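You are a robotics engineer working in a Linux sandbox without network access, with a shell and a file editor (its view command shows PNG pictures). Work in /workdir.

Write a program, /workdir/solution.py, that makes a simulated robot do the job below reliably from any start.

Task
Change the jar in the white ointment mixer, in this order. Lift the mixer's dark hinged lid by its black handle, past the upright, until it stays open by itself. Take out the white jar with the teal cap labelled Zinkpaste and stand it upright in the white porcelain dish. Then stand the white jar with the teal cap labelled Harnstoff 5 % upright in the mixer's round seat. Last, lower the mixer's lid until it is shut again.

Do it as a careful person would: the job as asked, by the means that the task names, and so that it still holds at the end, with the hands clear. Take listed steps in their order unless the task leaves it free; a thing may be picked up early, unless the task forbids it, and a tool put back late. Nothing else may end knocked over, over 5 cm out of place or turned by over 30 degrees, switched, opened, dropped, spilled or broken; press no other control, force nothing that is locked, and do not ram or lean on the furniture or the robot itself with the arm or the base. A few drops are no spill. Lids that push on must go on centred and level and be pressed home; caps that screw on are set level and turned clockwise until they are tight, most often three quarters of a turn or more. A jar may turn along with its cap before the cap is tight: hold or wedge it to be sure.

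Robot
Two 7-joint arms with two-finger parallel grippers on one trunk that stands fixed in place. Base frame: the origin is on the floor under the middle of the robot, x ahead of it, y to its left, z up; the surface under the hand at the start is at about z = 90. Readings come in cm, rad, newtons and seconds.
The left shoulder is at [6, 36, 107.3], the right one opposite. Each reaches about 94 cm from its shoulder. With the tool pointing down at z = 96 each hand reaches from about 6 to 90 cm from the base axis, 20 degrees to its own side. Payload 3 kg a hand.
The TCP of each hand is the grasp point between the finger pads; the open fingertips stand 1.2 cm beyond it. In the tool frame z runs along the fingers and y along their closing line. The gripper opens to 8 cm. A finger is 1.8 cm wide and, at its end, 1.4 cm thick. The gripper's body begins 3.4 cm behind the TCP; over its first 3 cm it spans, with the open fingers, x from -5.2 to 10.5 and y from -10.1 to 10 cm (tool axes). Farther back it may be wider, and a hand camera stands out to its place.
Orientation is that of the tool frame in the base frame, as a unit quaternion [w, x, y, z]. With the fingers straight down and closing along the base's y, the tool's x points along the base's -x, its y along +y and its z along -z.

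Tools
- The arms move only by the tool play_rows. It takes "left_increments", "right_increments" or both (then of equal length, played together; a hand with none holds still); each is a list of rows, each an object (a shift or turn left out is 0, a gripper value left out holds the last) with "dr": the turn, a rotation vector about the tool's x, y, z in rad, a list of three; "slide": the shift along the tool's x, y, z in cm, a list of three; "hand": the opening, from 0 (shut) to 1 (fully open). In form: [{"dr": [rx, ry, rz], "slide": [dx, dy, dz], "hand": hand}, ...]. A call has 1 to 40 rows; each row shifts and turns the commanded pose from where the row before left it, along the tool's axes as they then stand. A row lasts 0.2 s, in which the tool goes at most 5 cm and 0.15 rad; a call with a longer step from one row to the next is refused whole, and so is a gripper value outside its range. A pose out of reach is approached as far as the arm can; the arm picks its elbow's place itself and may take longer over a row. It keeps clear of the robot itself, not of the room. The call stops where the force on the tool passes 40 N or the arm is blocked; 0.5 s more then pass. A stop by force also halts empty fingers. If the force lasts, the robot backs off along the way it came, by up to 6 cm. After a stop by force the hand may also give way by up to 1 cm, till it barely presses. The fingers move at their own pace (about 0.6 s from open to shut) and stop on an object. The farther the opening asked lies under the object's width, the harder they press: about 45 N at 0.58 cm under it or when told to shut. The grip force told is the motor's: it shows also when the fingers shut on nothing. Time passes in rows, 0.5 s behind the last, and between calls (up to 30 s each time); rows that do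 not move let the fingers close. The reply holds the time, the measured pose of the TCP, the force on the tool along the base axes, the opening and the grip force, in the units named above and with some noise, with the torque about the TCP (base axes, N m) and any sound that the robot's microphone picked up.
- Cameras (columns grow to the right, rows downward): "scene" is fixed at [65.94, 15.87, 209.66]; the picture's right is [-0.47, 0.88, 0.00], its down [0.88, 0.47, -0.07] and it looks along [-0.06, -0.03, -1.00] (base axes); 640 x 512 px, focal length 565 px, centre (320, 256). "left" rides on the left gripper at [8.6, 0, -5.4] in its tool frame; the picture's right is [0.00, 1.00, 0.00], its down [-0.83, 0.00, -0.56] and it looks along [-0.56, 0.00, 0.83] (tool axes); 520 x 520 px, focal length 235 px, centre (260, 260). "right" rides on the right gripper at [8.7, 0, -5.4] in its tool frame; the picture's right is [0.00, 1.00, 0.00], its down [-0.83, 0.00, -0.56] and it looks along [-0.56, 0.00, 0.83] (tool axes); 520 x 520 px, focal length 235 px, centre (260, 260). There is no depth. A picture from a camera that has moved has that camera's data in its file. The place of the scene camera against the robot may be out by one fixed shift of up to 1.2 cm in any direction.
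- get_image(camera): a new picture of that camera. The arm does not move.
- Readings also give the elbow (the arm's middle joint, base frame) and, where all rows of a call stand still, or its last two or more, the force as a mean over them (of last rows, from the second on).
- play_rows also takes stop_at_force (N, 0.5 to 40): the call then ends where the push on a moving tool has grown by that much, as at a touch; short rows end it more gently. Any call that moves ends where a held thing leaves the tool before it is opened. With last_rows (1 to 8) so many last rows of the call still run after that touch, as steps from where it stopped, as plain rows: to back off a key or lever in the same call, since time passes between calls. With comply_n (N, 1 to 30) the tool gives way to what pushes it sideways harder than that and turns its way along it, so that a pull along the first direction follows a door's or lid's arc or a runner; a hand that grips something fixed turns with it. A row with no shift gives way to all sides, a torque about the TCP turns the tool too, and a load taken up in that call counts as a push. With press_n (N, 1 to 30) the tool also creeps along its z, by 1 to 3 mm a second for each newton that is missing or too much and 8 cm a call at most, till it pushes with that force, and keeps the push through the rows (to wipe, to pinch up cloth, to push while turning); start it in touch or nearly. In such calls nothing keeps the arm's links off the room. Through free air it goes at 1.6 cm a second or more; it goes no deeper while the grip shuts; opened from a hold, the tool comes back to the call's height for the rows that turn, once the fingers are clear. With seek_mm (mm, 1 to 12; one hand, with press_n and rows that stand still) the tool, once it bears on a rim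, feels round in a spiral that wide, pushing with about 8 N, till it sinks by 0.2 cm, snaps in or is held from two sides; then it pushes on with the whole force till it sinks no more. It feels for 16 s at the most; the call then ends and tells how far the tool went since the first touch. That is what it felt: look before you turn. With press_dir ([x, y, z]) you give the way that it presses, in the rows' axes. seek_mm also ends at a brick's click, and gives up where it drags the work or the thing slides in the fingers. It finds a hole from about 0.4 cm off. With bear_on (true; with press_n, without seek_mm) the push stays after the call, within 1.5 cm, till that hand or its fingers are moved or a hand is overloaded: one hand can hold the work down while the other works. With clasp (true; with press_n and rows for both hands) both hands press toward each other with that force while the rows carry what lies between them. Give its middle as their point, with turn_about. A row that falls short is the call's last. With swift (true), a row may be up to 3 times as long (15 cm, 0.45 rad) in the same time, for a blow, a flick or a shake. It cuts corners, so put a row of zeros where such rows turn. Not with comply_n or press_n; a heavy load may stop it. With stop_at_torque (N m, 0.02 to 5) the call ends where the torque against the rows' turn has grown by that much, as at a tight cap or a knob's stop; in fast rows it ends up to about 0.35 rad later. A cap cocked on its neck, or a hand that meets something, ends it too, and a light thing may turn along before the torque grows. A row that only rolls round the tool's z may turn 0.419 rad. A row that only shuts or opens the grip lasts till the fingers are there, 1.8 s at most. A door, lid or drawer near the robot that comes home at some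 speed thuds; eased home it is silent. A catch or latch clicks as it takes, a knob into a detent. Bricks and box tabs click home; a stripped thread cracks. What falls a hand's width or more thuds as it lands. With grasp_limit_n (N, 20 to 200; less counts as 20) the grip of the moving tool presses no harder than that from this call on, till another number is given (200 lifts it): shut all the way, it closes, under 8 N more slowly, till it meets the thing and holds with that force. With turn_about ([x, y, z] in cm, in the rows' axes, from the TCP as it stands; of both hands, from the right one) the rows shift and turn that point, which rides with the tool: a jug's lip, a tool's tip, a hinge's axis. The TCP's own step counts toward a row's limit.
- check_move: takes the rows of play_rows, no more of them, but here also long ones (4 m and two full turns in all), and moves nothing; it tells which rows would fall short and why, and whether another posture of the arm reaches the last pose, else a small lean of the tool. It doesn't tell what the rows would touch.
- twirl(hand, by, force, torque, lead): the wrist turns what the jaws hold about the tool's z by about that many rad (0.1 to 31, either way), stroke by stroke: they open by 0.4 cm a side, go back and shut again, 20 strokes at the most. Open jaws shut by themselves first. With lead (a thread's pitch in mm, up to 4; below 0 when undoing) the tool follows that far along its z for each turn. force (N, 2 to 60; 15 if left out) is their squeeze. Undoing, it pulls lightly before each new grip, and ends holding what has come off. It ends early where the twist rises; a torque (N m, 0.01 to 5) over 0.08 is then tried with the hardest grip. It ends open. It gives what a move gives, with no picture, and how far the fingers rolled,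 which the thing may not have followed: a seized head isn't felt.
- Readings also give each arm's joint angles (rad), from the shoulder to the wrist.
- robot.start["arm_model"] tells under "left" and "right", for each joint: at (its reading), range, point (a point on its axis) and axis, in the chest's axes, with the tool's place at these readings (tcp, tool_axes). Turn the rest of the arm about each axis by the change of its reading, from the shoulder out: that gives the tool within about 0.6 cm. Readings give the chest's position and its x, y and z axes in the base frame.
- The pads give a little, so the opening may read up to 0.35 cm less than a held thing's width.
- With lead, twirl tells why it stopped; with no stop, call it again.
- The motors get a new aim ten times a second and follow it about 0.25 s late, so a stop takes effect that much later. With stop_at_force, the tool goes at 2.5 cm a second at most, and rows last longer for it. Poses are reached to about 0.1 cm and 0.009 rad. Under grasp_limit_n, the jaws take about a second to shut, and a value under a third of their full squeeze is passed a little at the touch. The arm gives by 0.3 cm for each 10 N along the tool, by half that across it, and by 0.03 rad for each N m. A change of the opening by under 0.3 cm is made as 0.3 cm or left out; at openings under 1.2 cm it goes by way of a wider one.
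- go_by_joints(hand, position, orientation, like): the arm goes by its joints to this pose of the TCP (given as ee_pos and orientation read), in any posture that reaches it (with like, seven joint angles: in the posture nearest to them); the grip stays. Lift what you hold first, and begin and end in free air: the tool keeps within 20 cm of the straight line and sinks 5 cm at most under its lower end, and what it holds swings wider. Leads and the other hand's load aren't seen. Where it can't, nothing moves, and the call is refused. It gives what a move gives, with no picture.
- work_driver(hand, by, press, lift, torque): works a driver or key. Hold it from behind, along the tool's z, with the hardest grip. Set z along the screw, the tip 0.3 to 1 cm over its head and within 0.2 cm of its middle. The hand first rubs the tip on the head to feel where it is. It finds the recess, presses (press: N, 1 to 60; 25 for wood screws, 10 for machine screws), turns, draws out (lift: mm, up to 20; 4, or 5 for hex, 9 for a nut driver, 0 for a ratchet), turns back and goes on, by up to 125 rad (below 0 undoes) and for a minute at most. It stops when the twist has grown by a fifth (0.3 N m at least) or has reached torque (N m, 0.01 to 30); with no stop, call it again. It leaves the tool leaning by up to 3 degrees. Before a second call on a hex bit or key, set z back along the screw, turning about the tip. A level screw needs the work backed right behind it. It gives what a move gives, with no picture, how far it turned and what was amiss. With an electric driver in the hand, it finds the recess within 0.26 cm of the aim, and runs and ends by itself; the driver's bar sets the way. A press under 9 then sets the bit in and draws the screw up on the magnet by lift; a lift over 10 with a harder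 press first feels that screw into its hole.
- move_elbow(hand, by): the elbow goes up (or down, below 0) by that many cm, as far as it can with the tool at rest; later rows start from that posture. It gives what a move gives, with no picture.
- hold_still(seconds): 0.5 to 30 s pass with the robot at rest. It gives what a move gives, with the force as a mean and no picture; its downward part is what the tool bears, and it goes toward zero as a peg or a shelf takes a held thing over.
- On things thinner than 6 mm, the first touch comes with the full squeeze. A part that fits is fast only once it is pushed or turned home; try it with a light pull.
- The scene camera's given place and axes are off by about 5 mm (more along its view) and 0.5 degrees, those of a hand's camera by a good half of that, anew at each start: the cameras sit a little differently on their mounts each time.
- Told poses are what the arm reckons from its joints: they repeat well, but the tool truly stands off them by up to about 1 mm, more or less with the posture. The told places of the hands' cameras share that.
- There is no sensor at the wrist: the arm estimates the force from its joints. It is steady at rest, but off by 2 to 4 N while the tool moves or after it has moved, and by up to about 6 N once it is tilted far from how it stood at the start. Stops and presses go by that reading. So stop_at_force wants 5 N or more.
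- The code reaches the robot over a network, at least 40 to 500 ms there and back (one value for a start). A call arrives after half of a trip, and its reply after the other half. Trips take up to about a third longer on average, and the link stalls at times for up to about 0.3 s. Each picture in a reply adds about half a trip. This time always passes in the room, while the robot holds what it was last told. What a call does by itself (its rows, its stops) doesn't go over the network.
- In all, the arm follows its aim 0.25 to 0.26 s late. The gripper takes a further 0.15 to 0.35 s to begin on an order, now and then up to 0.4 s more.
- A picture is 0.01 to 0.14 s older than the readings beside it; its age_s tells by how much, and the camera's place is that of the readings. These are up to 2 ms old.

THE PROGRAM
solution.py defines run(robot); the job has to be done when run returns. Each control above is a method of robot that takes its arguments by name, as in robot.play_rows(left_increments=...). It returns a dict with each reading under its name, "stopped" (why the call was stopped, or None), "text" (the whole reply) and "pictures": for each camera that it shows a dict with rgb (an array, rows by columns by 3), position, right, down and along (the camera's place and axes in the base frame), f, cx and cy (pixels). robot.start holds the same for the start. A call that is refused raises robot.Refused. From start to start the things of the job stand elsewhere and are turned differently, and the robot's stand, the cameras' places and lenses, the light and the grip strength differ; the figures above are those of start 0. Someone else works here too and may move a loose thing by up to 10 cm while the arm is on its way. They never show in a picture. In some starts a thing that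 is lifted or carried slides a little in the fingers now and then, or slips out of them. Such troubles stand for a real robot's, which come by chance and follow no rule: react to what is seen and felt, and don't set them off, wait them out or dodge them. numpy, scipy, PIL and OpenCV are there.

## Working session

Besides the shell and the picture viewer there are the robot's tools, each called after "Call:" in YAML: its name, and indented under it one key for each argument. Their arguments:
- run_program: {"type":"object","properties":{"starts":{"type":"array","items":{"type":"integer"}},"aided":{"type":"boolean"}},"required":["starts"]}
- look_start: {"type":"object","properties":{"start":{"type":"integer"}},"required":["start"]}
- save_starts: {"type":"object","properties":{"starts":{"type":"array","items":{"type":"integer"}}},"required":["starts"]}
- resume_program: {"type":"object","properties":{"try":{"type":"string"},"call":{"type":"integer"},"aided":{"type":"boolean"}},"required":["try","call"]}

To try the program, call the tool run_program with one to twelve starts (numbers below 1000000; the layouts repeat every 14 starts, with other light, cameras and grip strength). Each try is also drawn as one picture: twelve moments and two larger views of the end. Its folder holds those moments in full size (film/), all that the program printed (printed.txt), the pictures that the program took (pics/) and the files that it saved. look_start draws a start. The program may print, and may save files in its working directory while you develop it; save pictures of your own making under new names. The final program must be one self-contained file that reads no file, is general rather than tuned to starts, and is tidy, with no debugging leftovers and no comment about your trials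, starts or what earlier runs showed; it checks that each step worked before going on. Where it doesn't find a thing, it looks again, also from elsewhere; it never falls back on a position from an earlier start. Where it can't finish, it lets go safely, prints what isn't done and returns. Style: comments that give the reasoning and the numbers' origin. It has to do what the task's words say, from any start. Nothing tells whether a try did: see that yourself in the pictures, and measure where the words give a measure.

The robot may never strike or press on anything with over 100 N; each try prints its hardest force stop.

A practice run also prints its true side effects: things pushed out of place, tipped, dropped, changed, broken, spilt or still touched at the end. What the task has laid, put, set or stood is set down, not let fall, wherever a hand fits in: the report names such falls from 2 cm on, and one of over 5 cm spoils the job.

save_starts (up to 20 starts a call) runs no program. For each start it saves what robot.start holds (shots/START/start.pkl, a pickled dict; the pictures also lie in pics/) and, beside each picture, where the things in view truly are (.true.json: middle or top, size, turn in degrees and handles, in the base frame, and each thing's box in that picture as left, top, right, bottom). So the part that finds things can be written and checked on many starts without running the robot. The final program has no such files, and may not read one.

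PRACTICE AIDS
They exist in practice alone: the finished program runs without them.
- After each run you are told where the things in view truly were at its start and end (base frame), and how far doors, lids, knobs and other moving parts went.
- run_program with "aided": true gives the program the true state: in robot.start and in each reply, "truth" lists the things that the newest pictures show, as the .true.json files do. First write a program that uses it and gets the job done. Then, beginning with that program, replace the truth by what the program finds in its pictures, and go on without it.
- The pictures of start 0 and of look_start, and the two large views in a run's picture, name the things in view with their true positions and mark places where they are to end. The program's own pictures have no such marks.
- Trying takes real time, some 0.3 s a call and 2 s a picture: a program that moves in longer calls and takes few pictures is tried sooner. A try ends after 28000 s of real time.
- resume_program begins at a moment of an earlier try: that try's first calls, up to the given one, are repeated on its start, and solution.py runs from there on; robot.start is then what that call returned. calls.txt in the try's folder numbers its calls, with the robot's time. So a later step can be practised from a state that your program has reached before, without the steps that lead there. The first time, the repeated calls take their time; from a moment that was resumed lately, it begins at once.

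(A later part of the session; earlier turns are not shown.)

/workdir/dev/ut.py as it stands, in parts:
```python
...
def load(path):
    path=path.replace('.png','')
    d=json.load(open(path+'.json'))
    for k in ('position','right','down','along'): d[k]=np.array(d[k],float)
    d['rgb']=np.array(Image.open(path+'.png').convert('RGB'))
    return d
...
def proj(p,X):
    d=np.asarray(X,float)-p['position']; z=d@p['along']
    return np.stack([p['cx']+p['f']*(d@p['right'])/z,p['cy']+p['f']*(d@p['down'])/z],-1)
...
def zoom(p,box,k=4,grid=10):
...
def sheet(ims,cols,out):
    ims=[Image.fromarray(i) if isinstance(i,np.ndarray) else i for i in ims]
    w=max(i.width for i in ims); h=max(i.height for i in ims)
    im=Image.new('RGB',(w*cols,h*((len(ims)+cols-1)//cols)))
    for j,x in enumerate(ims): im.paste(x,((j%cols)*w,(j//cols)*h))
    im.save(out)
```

Call:
save_starts:
  starts: [34,35,36,37,38,39,40,41,42,43,44,45,46,47,48,49,50,51,52,53]

```text
shots/34: start.pkl, pics/000_scene.true.json, pics/000_right.true.json, pics/000_left.true.json
shots/35: start.pkl, pics/000_scene.true.json, pics/000_right.true.json, pics/000_left.true.json
shots/36: start.pkl, pics/000_scene.true.json, pics/000_right.true.json, pics/000_left.true.json
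shots/37: start.pkl, pics/000_scene.true.json, pics/000_right.true.json, pics/000_left.true.json
shots/38: start.pkl, pics/000_scene.true.json, pics/000_right.true.json, pics/000_left.true.json
shots/39: start.pkl, pics/000_scene.true.json, pics/000_right.true.json, pics/000_left.true.json
shots/40: start.pkl, pics/000_scene.true.json, pics/000_right.true.json, pics/000_left.true.json
shots/41: start.pkl, pics/000_scene.true.json, pics/000_right.true.json, pics/000_left.true.json
shots/42: start.pkl, pics/000_scene.true.json, pics/000_right.true.json, pics/000_left.true.json
shots/43: start.pkl, pics/000_scene.true.json, pics/000_right.true.json, pics/000_left.true.json
shots/44: start.pkl, pics/000_scene.true.json, pics/000_right.true.json, pics/000_left.true.json
shots/45: start.pkl, pics/000_scene.true.json, pics/000_right.true.json, pics/000_left.true.json
shots/46: start.pkl, pics/000_scene.true.json, pics/000_right.true.json, pics/000_left.true.json
shots/47: start.pkl, pics/000_scene.true.json, pics/000_right.true.json, pics/000_left.true.json
shots/48: start.pkl, pics/000_scene.true.json, pics/000_right.true.json, pics/000_left.true.json
shots/49: start.pkl, pics/000_scene.true.json, pics/000_right.true.json, pics/000_left.true.json
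shots/50: start.pkl, pics/000_scene.true.json, pics/000_right.true.json, pics/000_left.true.json
shots/51: start.pkl, pics/000_scene.true.json, pics/000_right.true.json, pics/000_left.true.json
shots/52: start.pkl, pics/000_scene.true.json, pics/000_right.true.json, pics/000_left.true.json
shots/53: start.pkl, pics/000_scene.true.json, pics/000_right.true.json, pics/000_left.true.json
```

```bash
cd /workdir; cat >> dev/ut.py <<'EOF'
import pickle,glob
def shot(i):
    d=pickle.load(open(f'/workdir/shots/{i}/start.pkl','rb'))
    T={}
    for c in ('scene','left','right'):
        for t in json.load(open(f'/workdir/shots/{i}/pics/000_{c}.true.json'))['things']: T.setdefault(t['name'],t)
    return d,T
EOF
python3 - <<'EOF'
import sys; sys.path.insert(0,'dev')
from ut import *
np.set_printoptions(precision=2,suppress=True,linewidth=150)
res={}
for i in range(54):
    d,T=shot(i); piv=np.array(T['ointment mixer lid']['pivot']); dish=np.array(T['catch dish']['top']); jar=np.array(T['mixing jar']['centre'])
    if i>=14:
        d0,T0=shot(i%14)
        assert T0['catch dish']['top']==T['catch dish']['top'] and T0['mixing jar']['centre']==T['mixing jar']['centre'] and T0['ointment mixer lid']['pivot']==T['ointment mixer lid']['pivot'],i
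    for cam in ('scene','left'):
        p=d['pictures'][cam]; im=cv2.GaussianBlur(p['rgb'].astype(np.float32),(0,0),1.0)
        f=im.reshape(-1,3); f=f[(f[:,1]>70)&(f.max(1)<245)]; gain=1/np.median(f/f[:,1:2],0)
        res.setdefault((cam,'gain'),[]).append(gain)
        for n,X in dict(cap=jar+[0,0,3.9],lid=piv+[-8,8,5.3],dish=dish+[0,0,1],bench=jar+[0,-8,-3.6],stop=piv+[-25.5,-6.5,-5],start=piv+[-25.5,-2,-5],sw=piv+[-25.6,-11.5,-4.8],plate=[piv[0]-9,piv[1]-53,99]).items():
            u,v=proj(p,X).astype(int)
            if not(5<u<im.shape[1]-5 and 5<v<im.shape[0]-5): continue
            w=(im[v-4:v+5,u-4:u+5]*gain).reshape(-1,3)
            if n in('stop','sw'): c=w[np.argmax((w[:,0]-w[:,1])/w.sum(1))]
            elif n=='start': c=w[np.argmax((w[:,1]-w[:,0])/w.sum(1))]
            else: c=np.median(w,0)
            res.setdefault((cam,n),[]).append([c[1],c[0]/c[1],c[2]/c[1]])
for k,v in res.items():
    v=np.array(v); print(k,len(v),'min',v.min(0),'p10',np.percentile(v,10,0),'med',np.median(v,0),'p90',np.percentile(v,90,0),'max',v.max(0))
print([ (shot(i)[0]['pictures']['scene']['position'].tolist()) for i in (0,14,28)], {shot(i)[0]['pictures']['left']['f'] for i in range(54)})
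EOF
```

```text
('scene', 'gain') 54 min [0.96 1.   0.99] p10 [0.99 1.   1.01] med [1.01 1.   1.04] p90 [1.05 1.   1.06] max [1.07 1.   1.09]
('scene', 'cap') 54 min [115.88   0.48   0.96] p10 [120.84   0.51   0.97] med [130.87   0.58   0.97] p90 [146.31   0.64   0.97] max [171.01   0.68   0.98]
('scene', 'lid') 54 min [77.61  0.88  1.03] p10 [84.64  0.88  1.04] med [93.32  0.89  1.04] p90 [101.12   0.91   1.05] max [112.24   0.92   1.06]
('scene', 'dish') 54 min [144.65   1.02   0.97] p10 [164.22   1.02   0.97] med [183.57   1.03   0.98] p90 [196.88   1.03   0.98] max [207.3    1.04   0.99]
('scene', 'bench') 54 min [149.75   1.     0.99] p10 [155.07   1.     1.  ] med [169.93   1.     1.  ] p90 [185.29   1.01   1.  ] max [206.61   1.02   1.02]
('scene', 'stop') 54 min [55.37  1.59  0.92] p10 [57.36  1.77  0.92] med [69.11  2.11  0.95] p90 [80.87  2.39  0.97] max [89.38  2.59  0.98]
('scene', 'start') 54 min [92.01  0.47  0.71] p10 [99.26  0.49  0.73] med [112.7    0.57   0.75] p90 [128.7    0.65   0.78] max [136.53   0.7    0.8 ]
('scene', 'sw') 54 min [49.62  1.55  0.93] p10 [58.55  1.75  0.94] med [75.88  1.99  0.96] p90 [95.01  2.27  0.98] max [116.05   2.41   0.99]
('scene', 'plate') 37 min [119.59   0.99   1.01] p10 [128.59   1.     1.01] med [148.31   1.01   1.02] p90 [172.25   1.01   1.02] max [204.37   1.01   1.02]
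('left', 'gain') 54 min [0.85 1.   0.98] p10 [0.99 1.   1.01] med [1.02 1.   1.04] p90 [1.05 1.   1.06] max [1.1  1.   1.12]
('left', 'cap') 54 min [104.01   0.47   0.96] p10 [110.05   0.47   0.96] med [121.23   0.48   0.96] p90 [133.76   0.5    0.97] max [179.29   0.52   0.97]
('left', 'lid') 54 min [70.58  0.87  1.03] p10 [82.51  0.89  1.03] med [90.1   0.9   1.04] p90 [99.92  0.91  1.05] max [137.53   0.91   1.05]
('left', 'dish') 54 min [140.43   1.02   0.97] p10 [153.16   1.02   0.97] med [170.09   1.03   0.98] p90 [186.17   1.04   0.98] max [249.98   1.04   0.99]
('left', 'bench') 54 min [119.89   0.61   0.98] p10 [142.74   1.     0.99] med [162.63   1.     1.  ] p90 [179.49   1.01   1.  ] max [238.99   1.01   1.  ]
('left', 'stop') 54 min [65.22  1.43  0.92] p10 [68.21  1.59  0.95] med [82.42  1.79  0.97] p90 [94.78  1.99  0.98] max [135.3    2.22   0.99]
('left', 'start') 54 min [97.74  0.54  0.74] p10 [106.47   0.6    0.76] med [117.37   0.67   0.79] p90 [135.83   0.75   0.83] max [185.13   0.83   0.87]
('left', 'sw') 54 min [46.95  1.39  0.93] p10 [60.67  1.62  0.94] med [73.41  1.97  0.96] p90 [92.23  2.27  0.98] max [127.52   2.49   1.  ]
('left', 'plate') 52 min [109.48   0.96   1.  ] p10 [116.95   0.97   1.  ] med [129.45   0.98   1.01] p90 [141.39   0.98   1.01] max [187.38   0.99   1.02]
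[[65.94, 15.87, 209.66], [68.79, 32.31, 207.18], [65.13, -20.51, 204.94]] {235.4}
```

```bash
cd /workdir; python3 - <<'EOF'
import sys; sys.path.insert(0,'dev')
from ut import *
rows=[]
for i in range(54):
    d,T=shot(i)
    for cam in ('left','right','scene'):
        im=d['pictures'][cam]['rgb'].astype(np.float32)
        g=cv2.cvtColor(im,cv2.COLOR_RGB2GRAY)
        noise=np.median(np.abs(g-cv2.GaussianBlur(g,(0,0),1)))
        f=im.reshape(-1,3); f=f[(f[:,1]>70)&(f.max(1)<245)]
        rows.append((i,cam,np.median(g),noise,np.median(f[:,0]/f[:,1]),np.median(f[:,2]/f[:,1])))
pick=[]
L=[r for r in rows if r[1]=='left']
for k in (2,3,4,5):
    s=sorted(L,key=lambda r:r[k]); pick+=[s[0],s[-1]]
print([(r[0],)+tuple(np.round(r[2:],2).tolist()) for r in pick])
sheet([shot(r[0])[0]['pictures']['left']['rgb'][::1,::1] for r in pick],4,'pics/a.png')
EOF
```

```text
[(38, 115.94999694824219, 0.550000011920929, 0.9800000190734863, 0.9700000286102295), (36, 203.02000427246094, 0.8399999737739563, 0.949999988079071, 0.9900000095367432), (51, 122.5, 0.5099999904632568, 1.0, 0.949999988079071), (33, 129.7899932861328, 1.649999976158142, 0.9900000095367432, 0.9300000071525574), (1, 131.24000549316406, 1.559999942779541, 0.9100000262260437, 1.0299999713897705), (31, 139.80999755859375, 1.0700000524520874, 1.1799999475479126, 0.8899999856948853), (31, 139.80999755859375, 1.0700000524520874, 1.1799999475479126, 0.8899999856948853), (1, 131.24000549316406, 1.559999942779541, 0.9100000262260437, 1.0299999713897705)]
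```

View /workdir/pics/a.png

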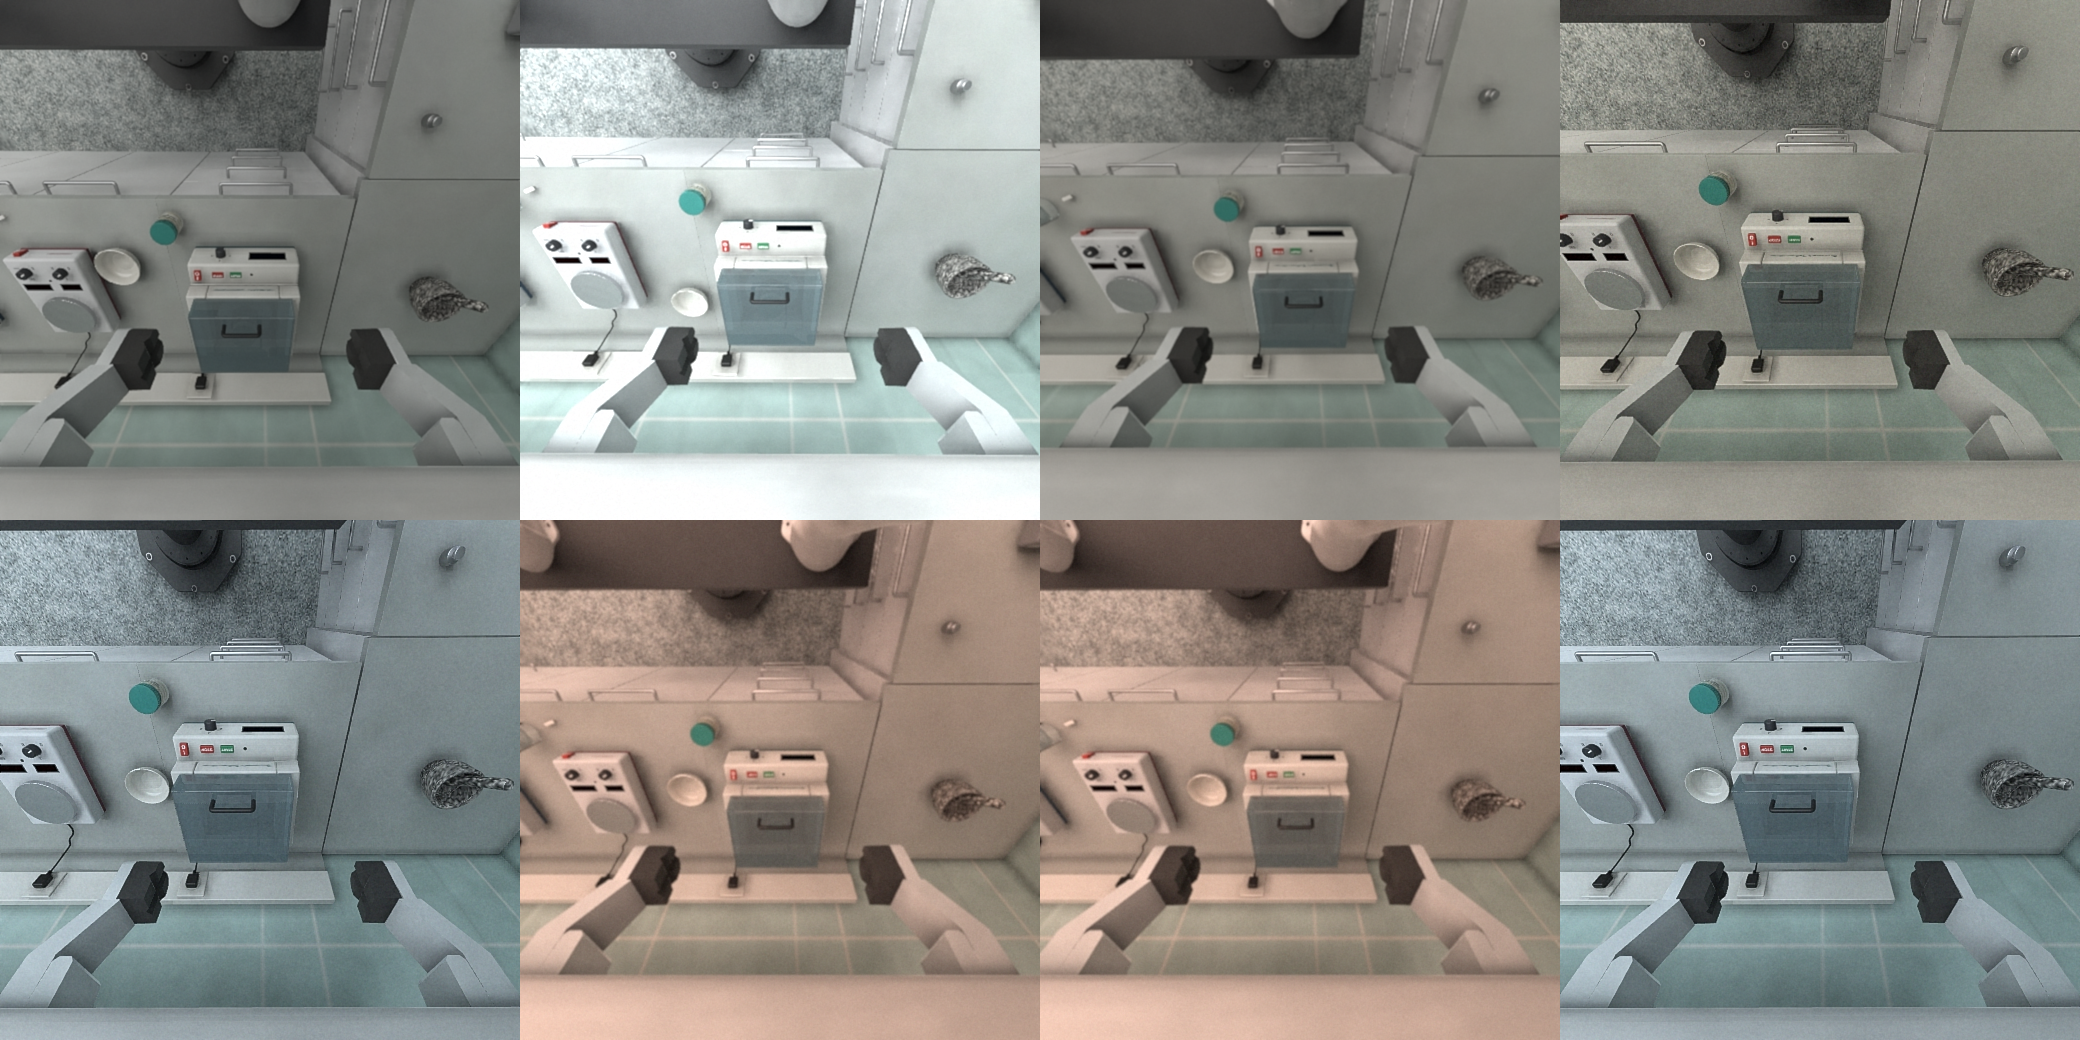

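```bash
cd /workdir/dev; cat > vis0.py <<'EOF'
import cv2
import numpy as np
from scipy.spatial.transform import Rotation

X, Y, Z = np.eye(3)

def unit(v):
    v = np.asarray(v, float)
    return v / np.linalg.norm(v)

def turn(axis, degrees):
    return Rotation.from_rotvec(unit(axis) * np.radians(degrees)).as_matrix()

def box(xs, ys, zs):
    return np.array([[x, y, z] for x in xs for y in ys for z in zs], float)

def rings(*levels, n=48):
    a = np.arange(n) * 2 * np.pi / n
    return np.vstack([np.column_stack([r * np.cos(a), r * np.sin(a), np.full(n, z)]) for r, z in levels])

def white_gains(rgb):
    px = cv2.GaussianBlur(rgb.astype(np.float32), (0, 0), 1.0).reshape(-1, 3)
    px = px[(px[:, 1] > 60) & (px.max(1) < 245)]
    return (1 / np.median(px / px[:, 1:2], 0)).astype(np.float32)

class View:
    def __init__(self, picture, gains, mount=(np.eye(3), np.zeros(3))):
        told = np.column_stack([picture["right"], picture["down"], picture["along"]])
        self.axes = told @ mount[0]
        self.eye = np.asarray(picture["position"], float) + told @ mount[1]
        self.f = picture["f"]
        self.centre = np.array([picture["cx"], picture["cy"]]) - 0.5
        self.rgb = picture["rgb"]
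        r, g, b = np.moveaxis(cv2.GaussianBlur(picture["rgb"].astype(np.float32), (0, 0), 0.8) * gains, -1, 0)
        level = (r + g + b) / 3 + 8
        self.light = np.log(level)
        self.dark = -self.light
        self.red = (r - np.maximum(g, b)) / level
        self.green = (g - np.maximum(r, b)) / level
        self.teal = (np.minimum(g, b) - r) / level
        self.blue = (b - g) / level
        self.warm = (r - b) / level
        self.free = np.ones(level.shape, np.float32)

    def pixel(self, points):
        c = (np.asarray(points, float) - self.eye) @ self.axes
        return self.centre + self.f * c[..., :2] / np.maximum(c[..., 2:], 0.5)

    def on_level(self, pixel, z):
        ray = self.axes @ np.append((np.asarray(pixel, float) - self.centre) / self.f, 1.0)
        return self.eye + ray * (z - self.eye[2]) / ray[2]

def sample(image, pixels):
    p = np.asarray(pixels, np.float32)
    flat = p.reshape(p.shape[0], -1, 2)
    return cv2.remap(image, flat[..., 0], flat[..., 1], cv2.INTER_LINEAR,
                     borderMode=cv2.BORDER_CONSTANT, borderValue=np.nan).reshape(p.shape[:-1])

class Outline:
    def __init__(self, view, image, body, step, keep=None):
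        self.view, self.image, self.body, self.step, self.keep = view, image, body, step, keep

    def search(self, x, reach):
        pts = self.body(x)
        px = self.view.pixel(pts)
        hull = cv2.convexHull(px.astype(np.float32), returnPoints=False)[:, 0]
        i, j = hull, np.roll(hull, -1)
        along = np.append(0, np.cumsum(np.linalg.norm(px[j] - px[i], axis=1)))
        s = (np.arange(120) + 0.5) * along[-1] / 120
        k = np.searchsorted(along, s) - 1
        self.i, self.j, self.t = i[k], j[k], ((s - along[k]) / np.diff(along)[k])[:, None]
        d = px[self.j] - px[self.i]
        self.normal = np.column_stack([d[:, 1], -d[:, 0]]) / np.linalg.norm(d, axis=1)[:, None]
        base = px[self.i] * (1 - self.t) + px[self.j] * self.t
        offsets = np.arange(-reach - 1.5, reach + 1.75, 0.5)
        profile = sample(self.image, base[:, None] + offsets[None, :, None] * self.normal[:, None])
        fall = np.nan_to_num(profile[:, :-4] - profile[:, 4:])
        offsets = offsets[2:-2]
        k = 1 + np.argmax((fall * np.exp(-0.5 * (offsets / reach) ** 2))[:, 1:-1], axis=1)
        a, b, c = (fall[np.arange(len(k)), k + m] for m in (-1, 0, 1))
        shift = offsets[k] + 0.5 * np.clip((c - a) / (2 * np.maximum(2 * b - a - c, 1e-6)), -1, 1)
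        self.target = base + shift[:, None] * self.normal
        self.seen = sample(self.view.free, base) > 0.99
        if self.keep is not None:
            self.seen &= self.keep(pts[self.i] * (1 - self.t) + pts[self.j] * self.t, x)
        self.weight = self.seen * np.clip(b / self.step - 0.5, 0, 1)

    def residual(self, x):
        px = self.view.pixel(self.body(x))
        return np.sum((px[self.i] * (1 - self.t) + px[self.j] * self.t - self.target) * self.normal, axis=1)

    def support(self, x):
        hits = (self.weight > 0.5) & (np.abs(self.residual(x)) < 1.5)
        return hits.sum() / max(self.seen.sum(), 30)

def fit(outlines, start, spread, reaches=(10, 10, 6, 4, 2.5, 2.5)):
    x, start, spread = np.array(start, float), np.array(start, float), np.array(spread, float)
    def residual(v):
        return np.concatenate([o.residual(v) for o in outlines])
    for reach in reaches:
        for o in outlines:
            o.search(x, reach)
        weight = np.concatenate([o.weight for o in outlines])
        r = residual(x)
        jac = np.column_stack([(residual(x + 1e-3 * e) - r) / 1e-3 for e in np.diag(spread)])
        dx = np.zeros(len(x))
        for scale in (0.6, 0.4, 0.3, 0.3):
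            w = 0.2 * weight / (1 + ((r + jac @ dx) / (scale * reach)) ** 2) ** 2
            dx = -np.linalg.solve((jac.T * w) @ jac + np.eye(len(x)), (jac.T * w) @ r + (x - start) / spread)
        x = x + dx * spread
    return x, [o.support(x) for o in outlines]
EOF
cat >> ut.py <<'EOF'
def drawfit(outs,x,box=None,k=3):
    v=outs[0].view
    if box is None:
        P=np.vstack([o.view.pixel(o.body(x)) for o in outs if o.view is v]); lo=P.min(0)-15; hi=P.max(0)+15
        box=(int(max(lo[0],0)),int(max(lo[1],0)),int(min(hi[0],v.rgb.shape[1])),int(min(hi[1],v.rgb.shape[0])))
        k=max(1,int(500/max(box[2]-box[0],box[3]-box[1])))
    im=zoom(v.rgb,box,k,0); d=ImageDraw.Draw(im)
    for o in outs:
        if o.view is not v: continue
        px=v.pixel(o.body(x)); m=px[o.i]*(1-o.t)+px[o.j]*o.t; r=o.residual(x)
        for q,w,s,rr in zip(m,o.weight,o.seen,r):
            a,b=(q+0.5-box[:2])*k
            d.ellipse([a-1,b-1,a+1,b+1],fill='blue' if not s else 'lime' if w>0.5 and abs(rr)<1.5 else 'red')
    return im
EOF
python3 - <<'EOF'
import sys; sys.path.insert(0,'/workdir/dev')
from ut import *
from vis0 import *
np.set_printoptions(precision=3,suppress=True,linewidth=150)
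data=[]; Ms=[]
for i in range(54):
    d,T=shot(i)
    for h in ('left','right'):
        p=d['pictures'][h]; q=d[h+'_orientation']; R=Rotation.from_quat([q[1],q[2],q[3],q[0]]).as_matrix(); t=np.array(d[h+'_ee_pos'])
        v=View(p,white_gains(p['rgb'])); Ms.append(np.r_[R.T@(v.eye-t),(R.T@v.axes).ravel()])
        data.append([v,R,t,np.zeros(4)])
Ms=np.array(Ms); print(Ms.mean(0)); print(Ms.std(0))
M=Ms.mean(0); eye=M[:3]; A=M[3:].reshape(3,3)
for D in data: D[0].eye=eye; D[0].axes=A   # work in the tool frame
def pad(s,side):
    yo,yo2,xa,xb,z1,z0,xc,zc=s
    P=np.array([[xa,yo,z1],[xa,yo,z0],[xb,yo2,z0],[xa,4,z1],[xb,4,z0],[xb,4,zc],[xc,4,z1]])
    return P*[1,side,1]
def moved(P,x): return (P-eye)@turn(A[:,2],x[3]).T+eye+x[:3]
s=np.array([4.85,4.75,0.9,-0.9,1.15,-0.85,-0.0,0.3])
for it in range(3):
    sup=[]
    for D in data:
        o=[Outline(D[0],D[0].dark,lambda x,side=side:moved(pad(s,side),x),0.15) for side in(-1,1)]
        D[3],q=fit(o,D[3],[.5,.5,.5,1],(16,12,8,5,3,2.5)); sup.append(q)
    xs=np.array([D[3] for D in data]); print('mean',xs.mean(0),'sd',xs.std(0),'sup',np.mean(sup),np.min(sup))
    for D in data: D[3]=D[3]-xs.mean(0)
    o=[Outline(D[0],D[0].dark,lambda x,side=side,D=D:moved(pad(x,side),D[3]),0.15) for side in(-1,1) for D in data]
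    s,q=fit(o,s,[.1,.1,.01,.05,.1,.05,.3,.3],(6,4,2.5,2.5)); print(s)
ims=[]
for k in (0,62,72,76,2,66):
    D=data[k]; o=[Outline(D[0],D[0].dark,lambda x,side=side:moved(pad(s,side),x),0.15) for side in(-1,1)]
    x,q=fit(o,np.zeros(4),[.5,.5,.5,1],(16,12,8,5,3,2.5)); print(x,q); ims.append(drawfit(o[:1],x))
sheet(ims,3,'/workdir/pics/a.png')
EOF
```

```text
[ 8.572  0.009 -5.402 -0.    -0.827 -0.562  1.    -0.    -0.     0.    -0.562  0.827]
[0.027 0.019 0.046 0.001 0.001 0.001 0.    0.001 0.001 0.001 0.001 0.001]
mean [ 0.037  0.017  0.307 -0.003] sd [0.244 0.168 0.292 0.207] sup 0.634104938271605 0.39166666666666666
[ 4.858  4.802  0.913 -0.877  0.89  -0.531 -0.859 -0.114]
mean [0.005 0.019 0.018 0.012] sd [0.246 0.169 0.314 0.173] sup 0.8211805555555555 0.7166666666666667
[ 4.858  4.82   0.914 -0.889  0.907 -0.504 -0.822 -0.528]
mean [0.003 0.018 0.004 0.008] sd [0.246 0.17  0.315 0.174] sup 0.8238425925925925 0.7083333333333334
[ 4.871  4.833  0.897 -0.927  0.922 -0.488 -0.826 -1.188]
[ 0.24  -0.102  0.159 -0.283] [np.float64(0.625), np.float64(0.6416666666666667)]
[ 0.144 -0.473  0.033 -0.147] [np.float64(0.625), np.float64(0.6416666666666667)]
[-0.08   0.296  0.129  0.271] [np.float64(0.6333333333333333), np.float64(0.65)]
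[ 0.239 -0.226 -0.207 -0.054] [np.float64(0.6416666666666667), np.float64(0.6333333333333333)]
[-0.18  -0.024 -0.476 -0.123] [np.float64(0.6333333333333333), np.float64(0.65)]
[-0.093 -0.253 -0.014 -0.112] [np.float64(0.6416666666666667), np.float64(0.6333333333333333)]
```

View /workdir/pics/a.png

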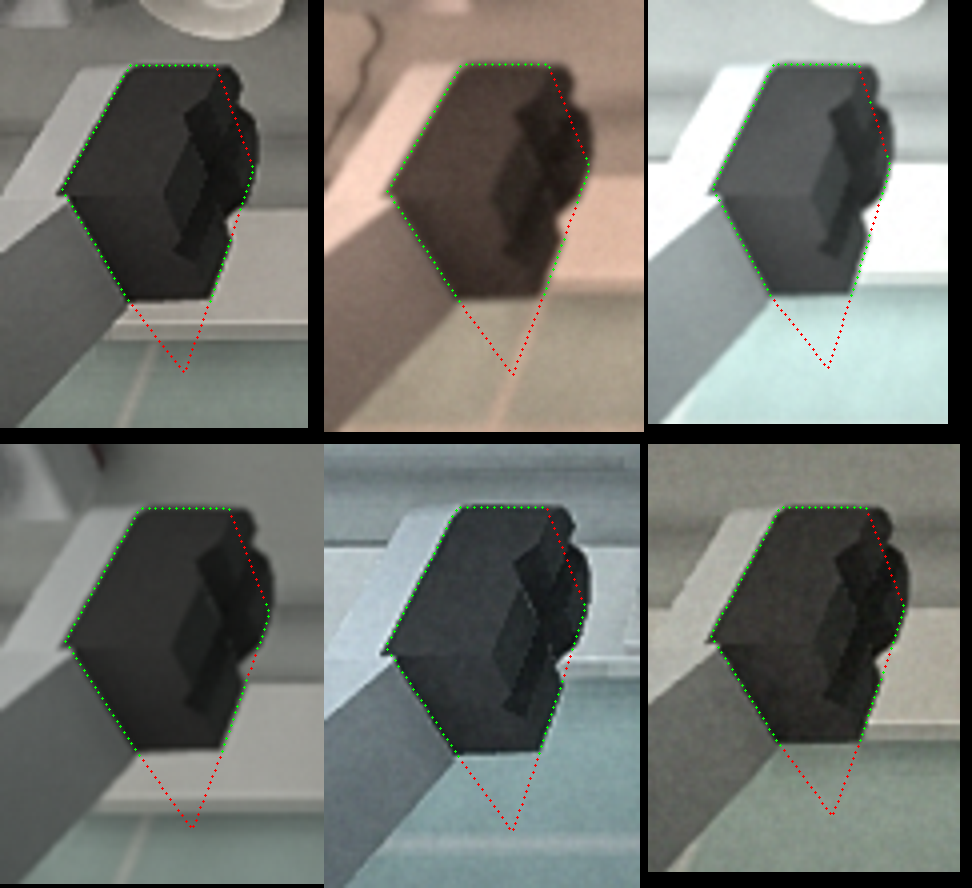

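```bash
cd /workdir/dev; python3 - <<'EOF'
s=open('vis0.py').read()
s=s.replace('''        self.light = np.log(level)
        self.dark = -self.light
''','''        self.exposure = float(np.median(level))
        self.light = level / self.exposure
        self.dark = -self.light
        self.tint = (np.minimum(g, b) - r) / self.exposure
''')
open('vis0.py','w').write(s)
EOF
cat > padfit.py <<'EOF'
import sys; sys.path.insert(0,'/workdir/dev')
from ut import *
from vis0 import *
np.set_printoptions(precision=2,suppress=True,linewidth=150)
eye=np.array([8.572,0,-5.402]); A=np.array([[0,-.827,-.5622],[1,0,0],[0,-.5622,.827]])
data=[]
for i in range(54):
    d,T=shot(i)
    for h in ('left','right'):
        p=d['pictures'][h]; v=View(p,white_gains(p['rgb'])); v.eye=eye; v.axes=A; data.append([v,np.zeros(4)])
xs_=[.9,.9,-.9,-.9,-.9,-.9,.9]
def pad(s,side): return np.column_stack([xs_,side*s[0::2],s[1::2]])
def moved(P,x): return (P-eye)@turn(A[:,2],x[3]).T+eye+x[:3]
s=np.array([4.86,.91,4.86,-.52,4.82,-.52,4.0,-.52,4.0,0.9,4.0,1.3,3.7,.91])
for it in range(3):
    sup=[]
    for D in data:
        o=[Outline(D[0],D[0].dark,lambda x,side=side:moved(pad(s,side),x),0.1) for side in(-1,1)]
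        D[1],q=fit(o,D[1],[.5,.5,.5,1],(16,12,8,5,3,2.5)); sup.append(q)
    xs=np.array([D[1] for D in data]); print('mean',xs.mean(0),'sd',xs.std(0),'sup',np.mean(sup),np.min(sup))
    for D in data: D[1]=D[1]-xs.mean(0)
    o=[Outline(D[0],D[0].dark,lambda x,side=side,D=D:moved(pad(x,side),D[1]),0.1) for side in(-1,1) for D in data]
    s,q=fit(o,s,[.02]*14,(4,2.5,2.5))
print(pad(s,1).round(2).tolist())
ims=[];sup=[]
for k,D in enumerate(data):
    o=[Outline(D[0],D[0].dark,lambda x,side=side:moved(pad(s,side),x),0.1) for side in(-1,1)]
    x,q=fit(o,np.zeros(4),[.5,.5,.5,1],(16,12,8,5,3,2.5)); sup.append(min(q))
    if k in (0,62,72): ims.append(drawfit(o[:1],x)); print(x)
print(np.sort(sup)[:5])
sheet(ims,3,'/workdir/pics/a.png')
EOF
python3 padfit.py
```

```text
mean [ 0.03  0.01 -0.    0.01] sd [0.24 0.17 0.31 0.17] sup 0.8668595679012346 0.26666666666666666
mean [ 0.    0.01 -0.    0.  ] sd [0.25 0.17 0.31 0.17] sup 0.9509259259259258 0.8166666666666667
mean [-0.    0.01  0.    0.  ] sd [0.25 0.17 0.31 0.17] sup 0.9515046296296297 0.8166666666666667
[[0.9, 4.88, 0.94], [0.9, 4.9, -0.46], [-0.9, 4.81, -0.53], [-0.9, 4.0, -0.5], [-0.9, 4.01, 0.9], [-0.9, 4.08, 1.32], [0.9, 3.82, 0.92]]
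[ 0.23 -0.11  0.16 -0.3 ]
[ 0.16 -0.47  0.03 -0.08]
[-0.08  0.29  0.13  0.26]
[0.1  0.82 0.84 0.84 0.85]
```

View /workdir/pics/a.png

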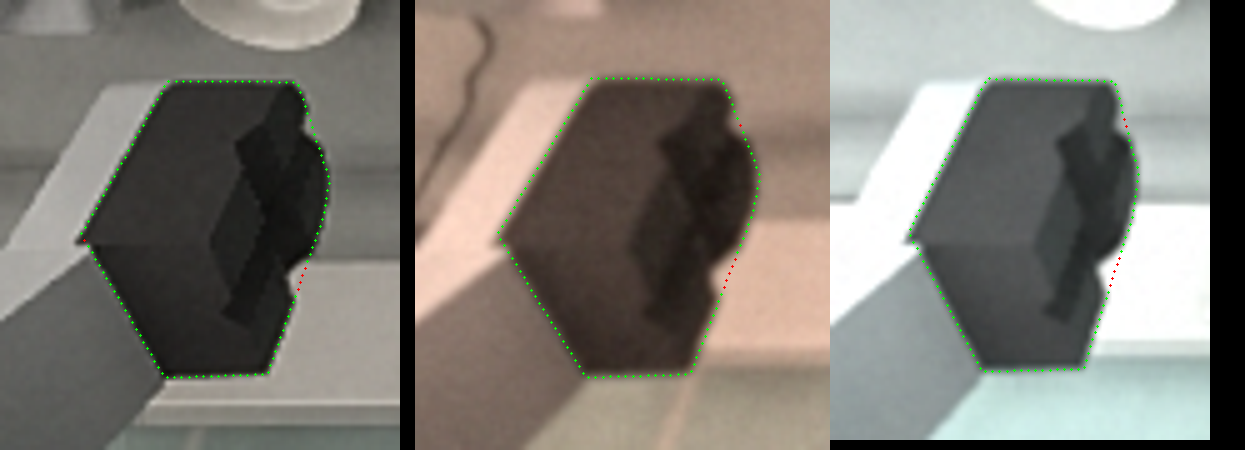

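```bash
cd /workdir/dev; cat >> vis0.py <<'EOF'

CAMERA_AT = np.array([8.572, 0.0, -5.402])
CAMERA_AXES = np.array([[0, -0.827, -0.5622], [1, 0, 0], [0, -0.5622, 0.827]])
PAD = np.array([[0.9, 4.88, 0.94], [0.9, 4.9, -0.46], [-0.9, 4.81, -0.53], [-0.9, 4.0, -0.5],
                [-0.9, 4.01, 0.9], [-0.9, 4.08, 1.32], [0.9, 3.82, 0.92]])

def find_mount(picture, gains):
    view = View(picture, gains)
    view.eye, view.axes = np.zeros(3), np.eye(3)
    pads = [(PAD * [1, side, 1] - CAMERA_AT) @ CAMERA_AXES for side in (-1, 1)]
    outlines = [Outline(view, view.dark, lambda x, p=p: (p - x[:3]) @ turn(Z, x[3]), 0.1) for p in pads]
    for guess in ([0, 0, 0], [0, 0.4, 0.5], [0, -0.4, -0.5], [0.4, 0, 0], [-0.4, 0, 0], [0, 0.4, -0.5], [0, -0.4, 0.5]):
        x, support = fit(outlines, guess + [0], [0.5, 0.5, 0.5, 1], (16, 12, 8, 5, 3, 2.5))
        if min(support) > 0.7:
            return turn(Z, x[3]), x[:3]
    return None
EOF
cat > meas.py <<'EOF'
import sys; sys.path.insert(0,'/workdir/dev')
from ut import *
from vis0 import *
np.set_printoptions(precision=2,suppress=True,linewidth=150)
def views(run,cam='left'):
    fs=sorted(glob.glob(f'/workdir/runs/{run}/pics/*_{cam}.png')); p=load(fs[0]); g=white_gains(p['rgb']); m=find_mount(p,g)
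    return {int(f.split('/')[-1][:3]):View(load(f),g,m) for f in fs}
EOF
cat > m1.py <<'EOF'
from meas import *
V=views('009_start12'); print(list(V)); K=list(V)
ims=[]
def capsule(r,h):
    s=np.array([[np.cos(a)*np.cos(e),np.sin(e),np.sin(a)*np.cos(e)] for a in np.arange(16)*np.pi/8 for e in (0,.5,1.,1.5)])*r
    return np.vstack([s+[0,h,0],s*[1,-1,1]-[0,h,0]])
o=[Outline(V[k],V[k].dark,lambda x:capsule(x[3],x[4])+x[:3],0.06) for k in K[1:4]]
x,q=fit(o,[64,25,114,.5,4],[1,1,1,.1,.3]); print('bar',x,q); ims.append(drawfit(o[1:2],x))
o=[Outline(V[k],V[k].tint,lambda x:box(x[:2],x[2:4],x[4:6]),0.015) for k in K[1:4]]
x,q=fit(o,[61.5,83.5,13,37,105.2,110.8],[.5]*6); print('hood',x,q); ims.append(drawfit(o[1:2],x)); ims.append(drawfit(o[2:3],x))
for name,y,w,l,z,im in (('start',23,1.5,1.1,100.5,'green'),('stop',18.5,1.5,1.1,100.5,'red'),('sw',13.5,.9,1.6,100.6,'red')):
    o=[Outline(V[k],getattr(V[k],im),lambda x:box([-x[3],x[3]],[-x[2],x[2]],[100,z])+[x[0],x[1],0],0.05) for k in K[1:3]]
    x,q=fit(o,[58,y,w,l],[.5]*4,(4,4,2.5)); print(name,x,q)
for name,ks,c in (('cap',[57,59,55],[48,6,97.5]),('cap',[30,32],[71.5,25,109.3])):
    ks=[k for k in ks if k in V]
    o=[Outline(V[k],V[k].tint,lambda x:rings((x[3]-.1,0),(x[3],-.15),(x[3],-1.5),(x[5],-x[4]))+x[:3],0.06) for k in ks]
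    x,q=fit(o,c+[3,2,2.9],[1,1,1,.1,.3,.1]); print(name,ks,x,q); ims.append(drawfit(o,x))
ks=[39,54,67]; ks=[k for k in K if k in (39,53,54,55,67)][:2]
o=[Outline(V[k],V[k].tint,lambda x:rings((x[3],0),(x[3],-x[4]))+x[:3],0.05) for k in ks]
x,q=fit(o,[71.5,25,105,3.6,3.5],[1,1,1,.3,.5]); print('cup',ks,x,q); ims.append(drawfit(o,x)); ims.append(drawfit(o[1:],x))
o=[Outline(V[k],-V[k].light*1,lambda x:rings((x[3],0))+x[:3],0.03) for k in ks]
x,q=fit(o,[71.5,25,x[2],3.2],[1,1,1,.3],(4,4,2.5,2.5)); print('cup inner',ks,x,q)
ks=[43,45,48,K[1],K[2]]
o=[Outline(V[k],V[k].light,lambda x:rings((x[3],0),(x[3],-.15),(x[4],-1.4),(x[5],-2.8),(x[6],-4.2))+x[:3],0.04) for k in ks]
x,q=fit(o,[81.8,-9.9,94.2,6,5.5,4.7,3.3],[.5,.5,.5,.5,.5,.5,.5],(10,10,6,6,4,2.5,2.5)); print('dish',ks,x,q); ims+= [drawfit(o[i:i+1],x) for i in (0,1,2,4)]
sheet(ims,4,'/workdir/pics/a.png')
EOF
python3 m1.py
```

```text
[0, 5, 7, 10, 15, 18, 24, 27, 30, 32, 35, 39, 43, 45, 48, 51, 54, 57, 59, 63, 67, 70, 73]
bar [ 64.03  24.97 113.96   0.47   3.77] [np.float64(0.9166666666666666), np.float64(0.8916666666666667), np.float64(0.9)]
hood [ 61.5   83.49  13.06  36.92 105.11 111.07] [np.float64(0.8833333333333333), np.float64(0.8916666666666667), np.float64(0.8)]
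start [58.07 23.    1.44  0.83] [np.float64(0.9833333333333333), np.float64(1.0)]
stop [58.06 18.51  1.4   0.81] [np.float64(1.0), np.float64(1.0)]
sw [57.95 13.42  0.8   1.43] [np.float64(1.0), np.float64(0.9583333333333334)]
cap [57, 59] [48.01  6.01 97.51  2.98  1.99  2.93] [np.float64(1.0), np.float64(0.4666666666666667)]
cap [30, 32] [ 71.49  24.99 109.37   2.97   2.04   2.89] [np.float64(0.9833333333333333), np.float64(0.9916666666666667)]
cup [39, 54] [ 71.48  25.   104.82   3.75   3.37] [np.float64(0.55), np.float64(0.8916666666666667)]
cup inner [39, 54] [ 71.51  25.01 104.79   3.36] [np.float64(0.8083333333333333), np.float64(0.975)]
dish [43, 45, 48, 5, 7] [81.7  -9.83 94.27  5.92  5.52  4.89  3.3 ] [np.float64(1.0), np.float64(0.5), np.float64(0.45), np.float64(1.0), np.float64(1.0)]
```

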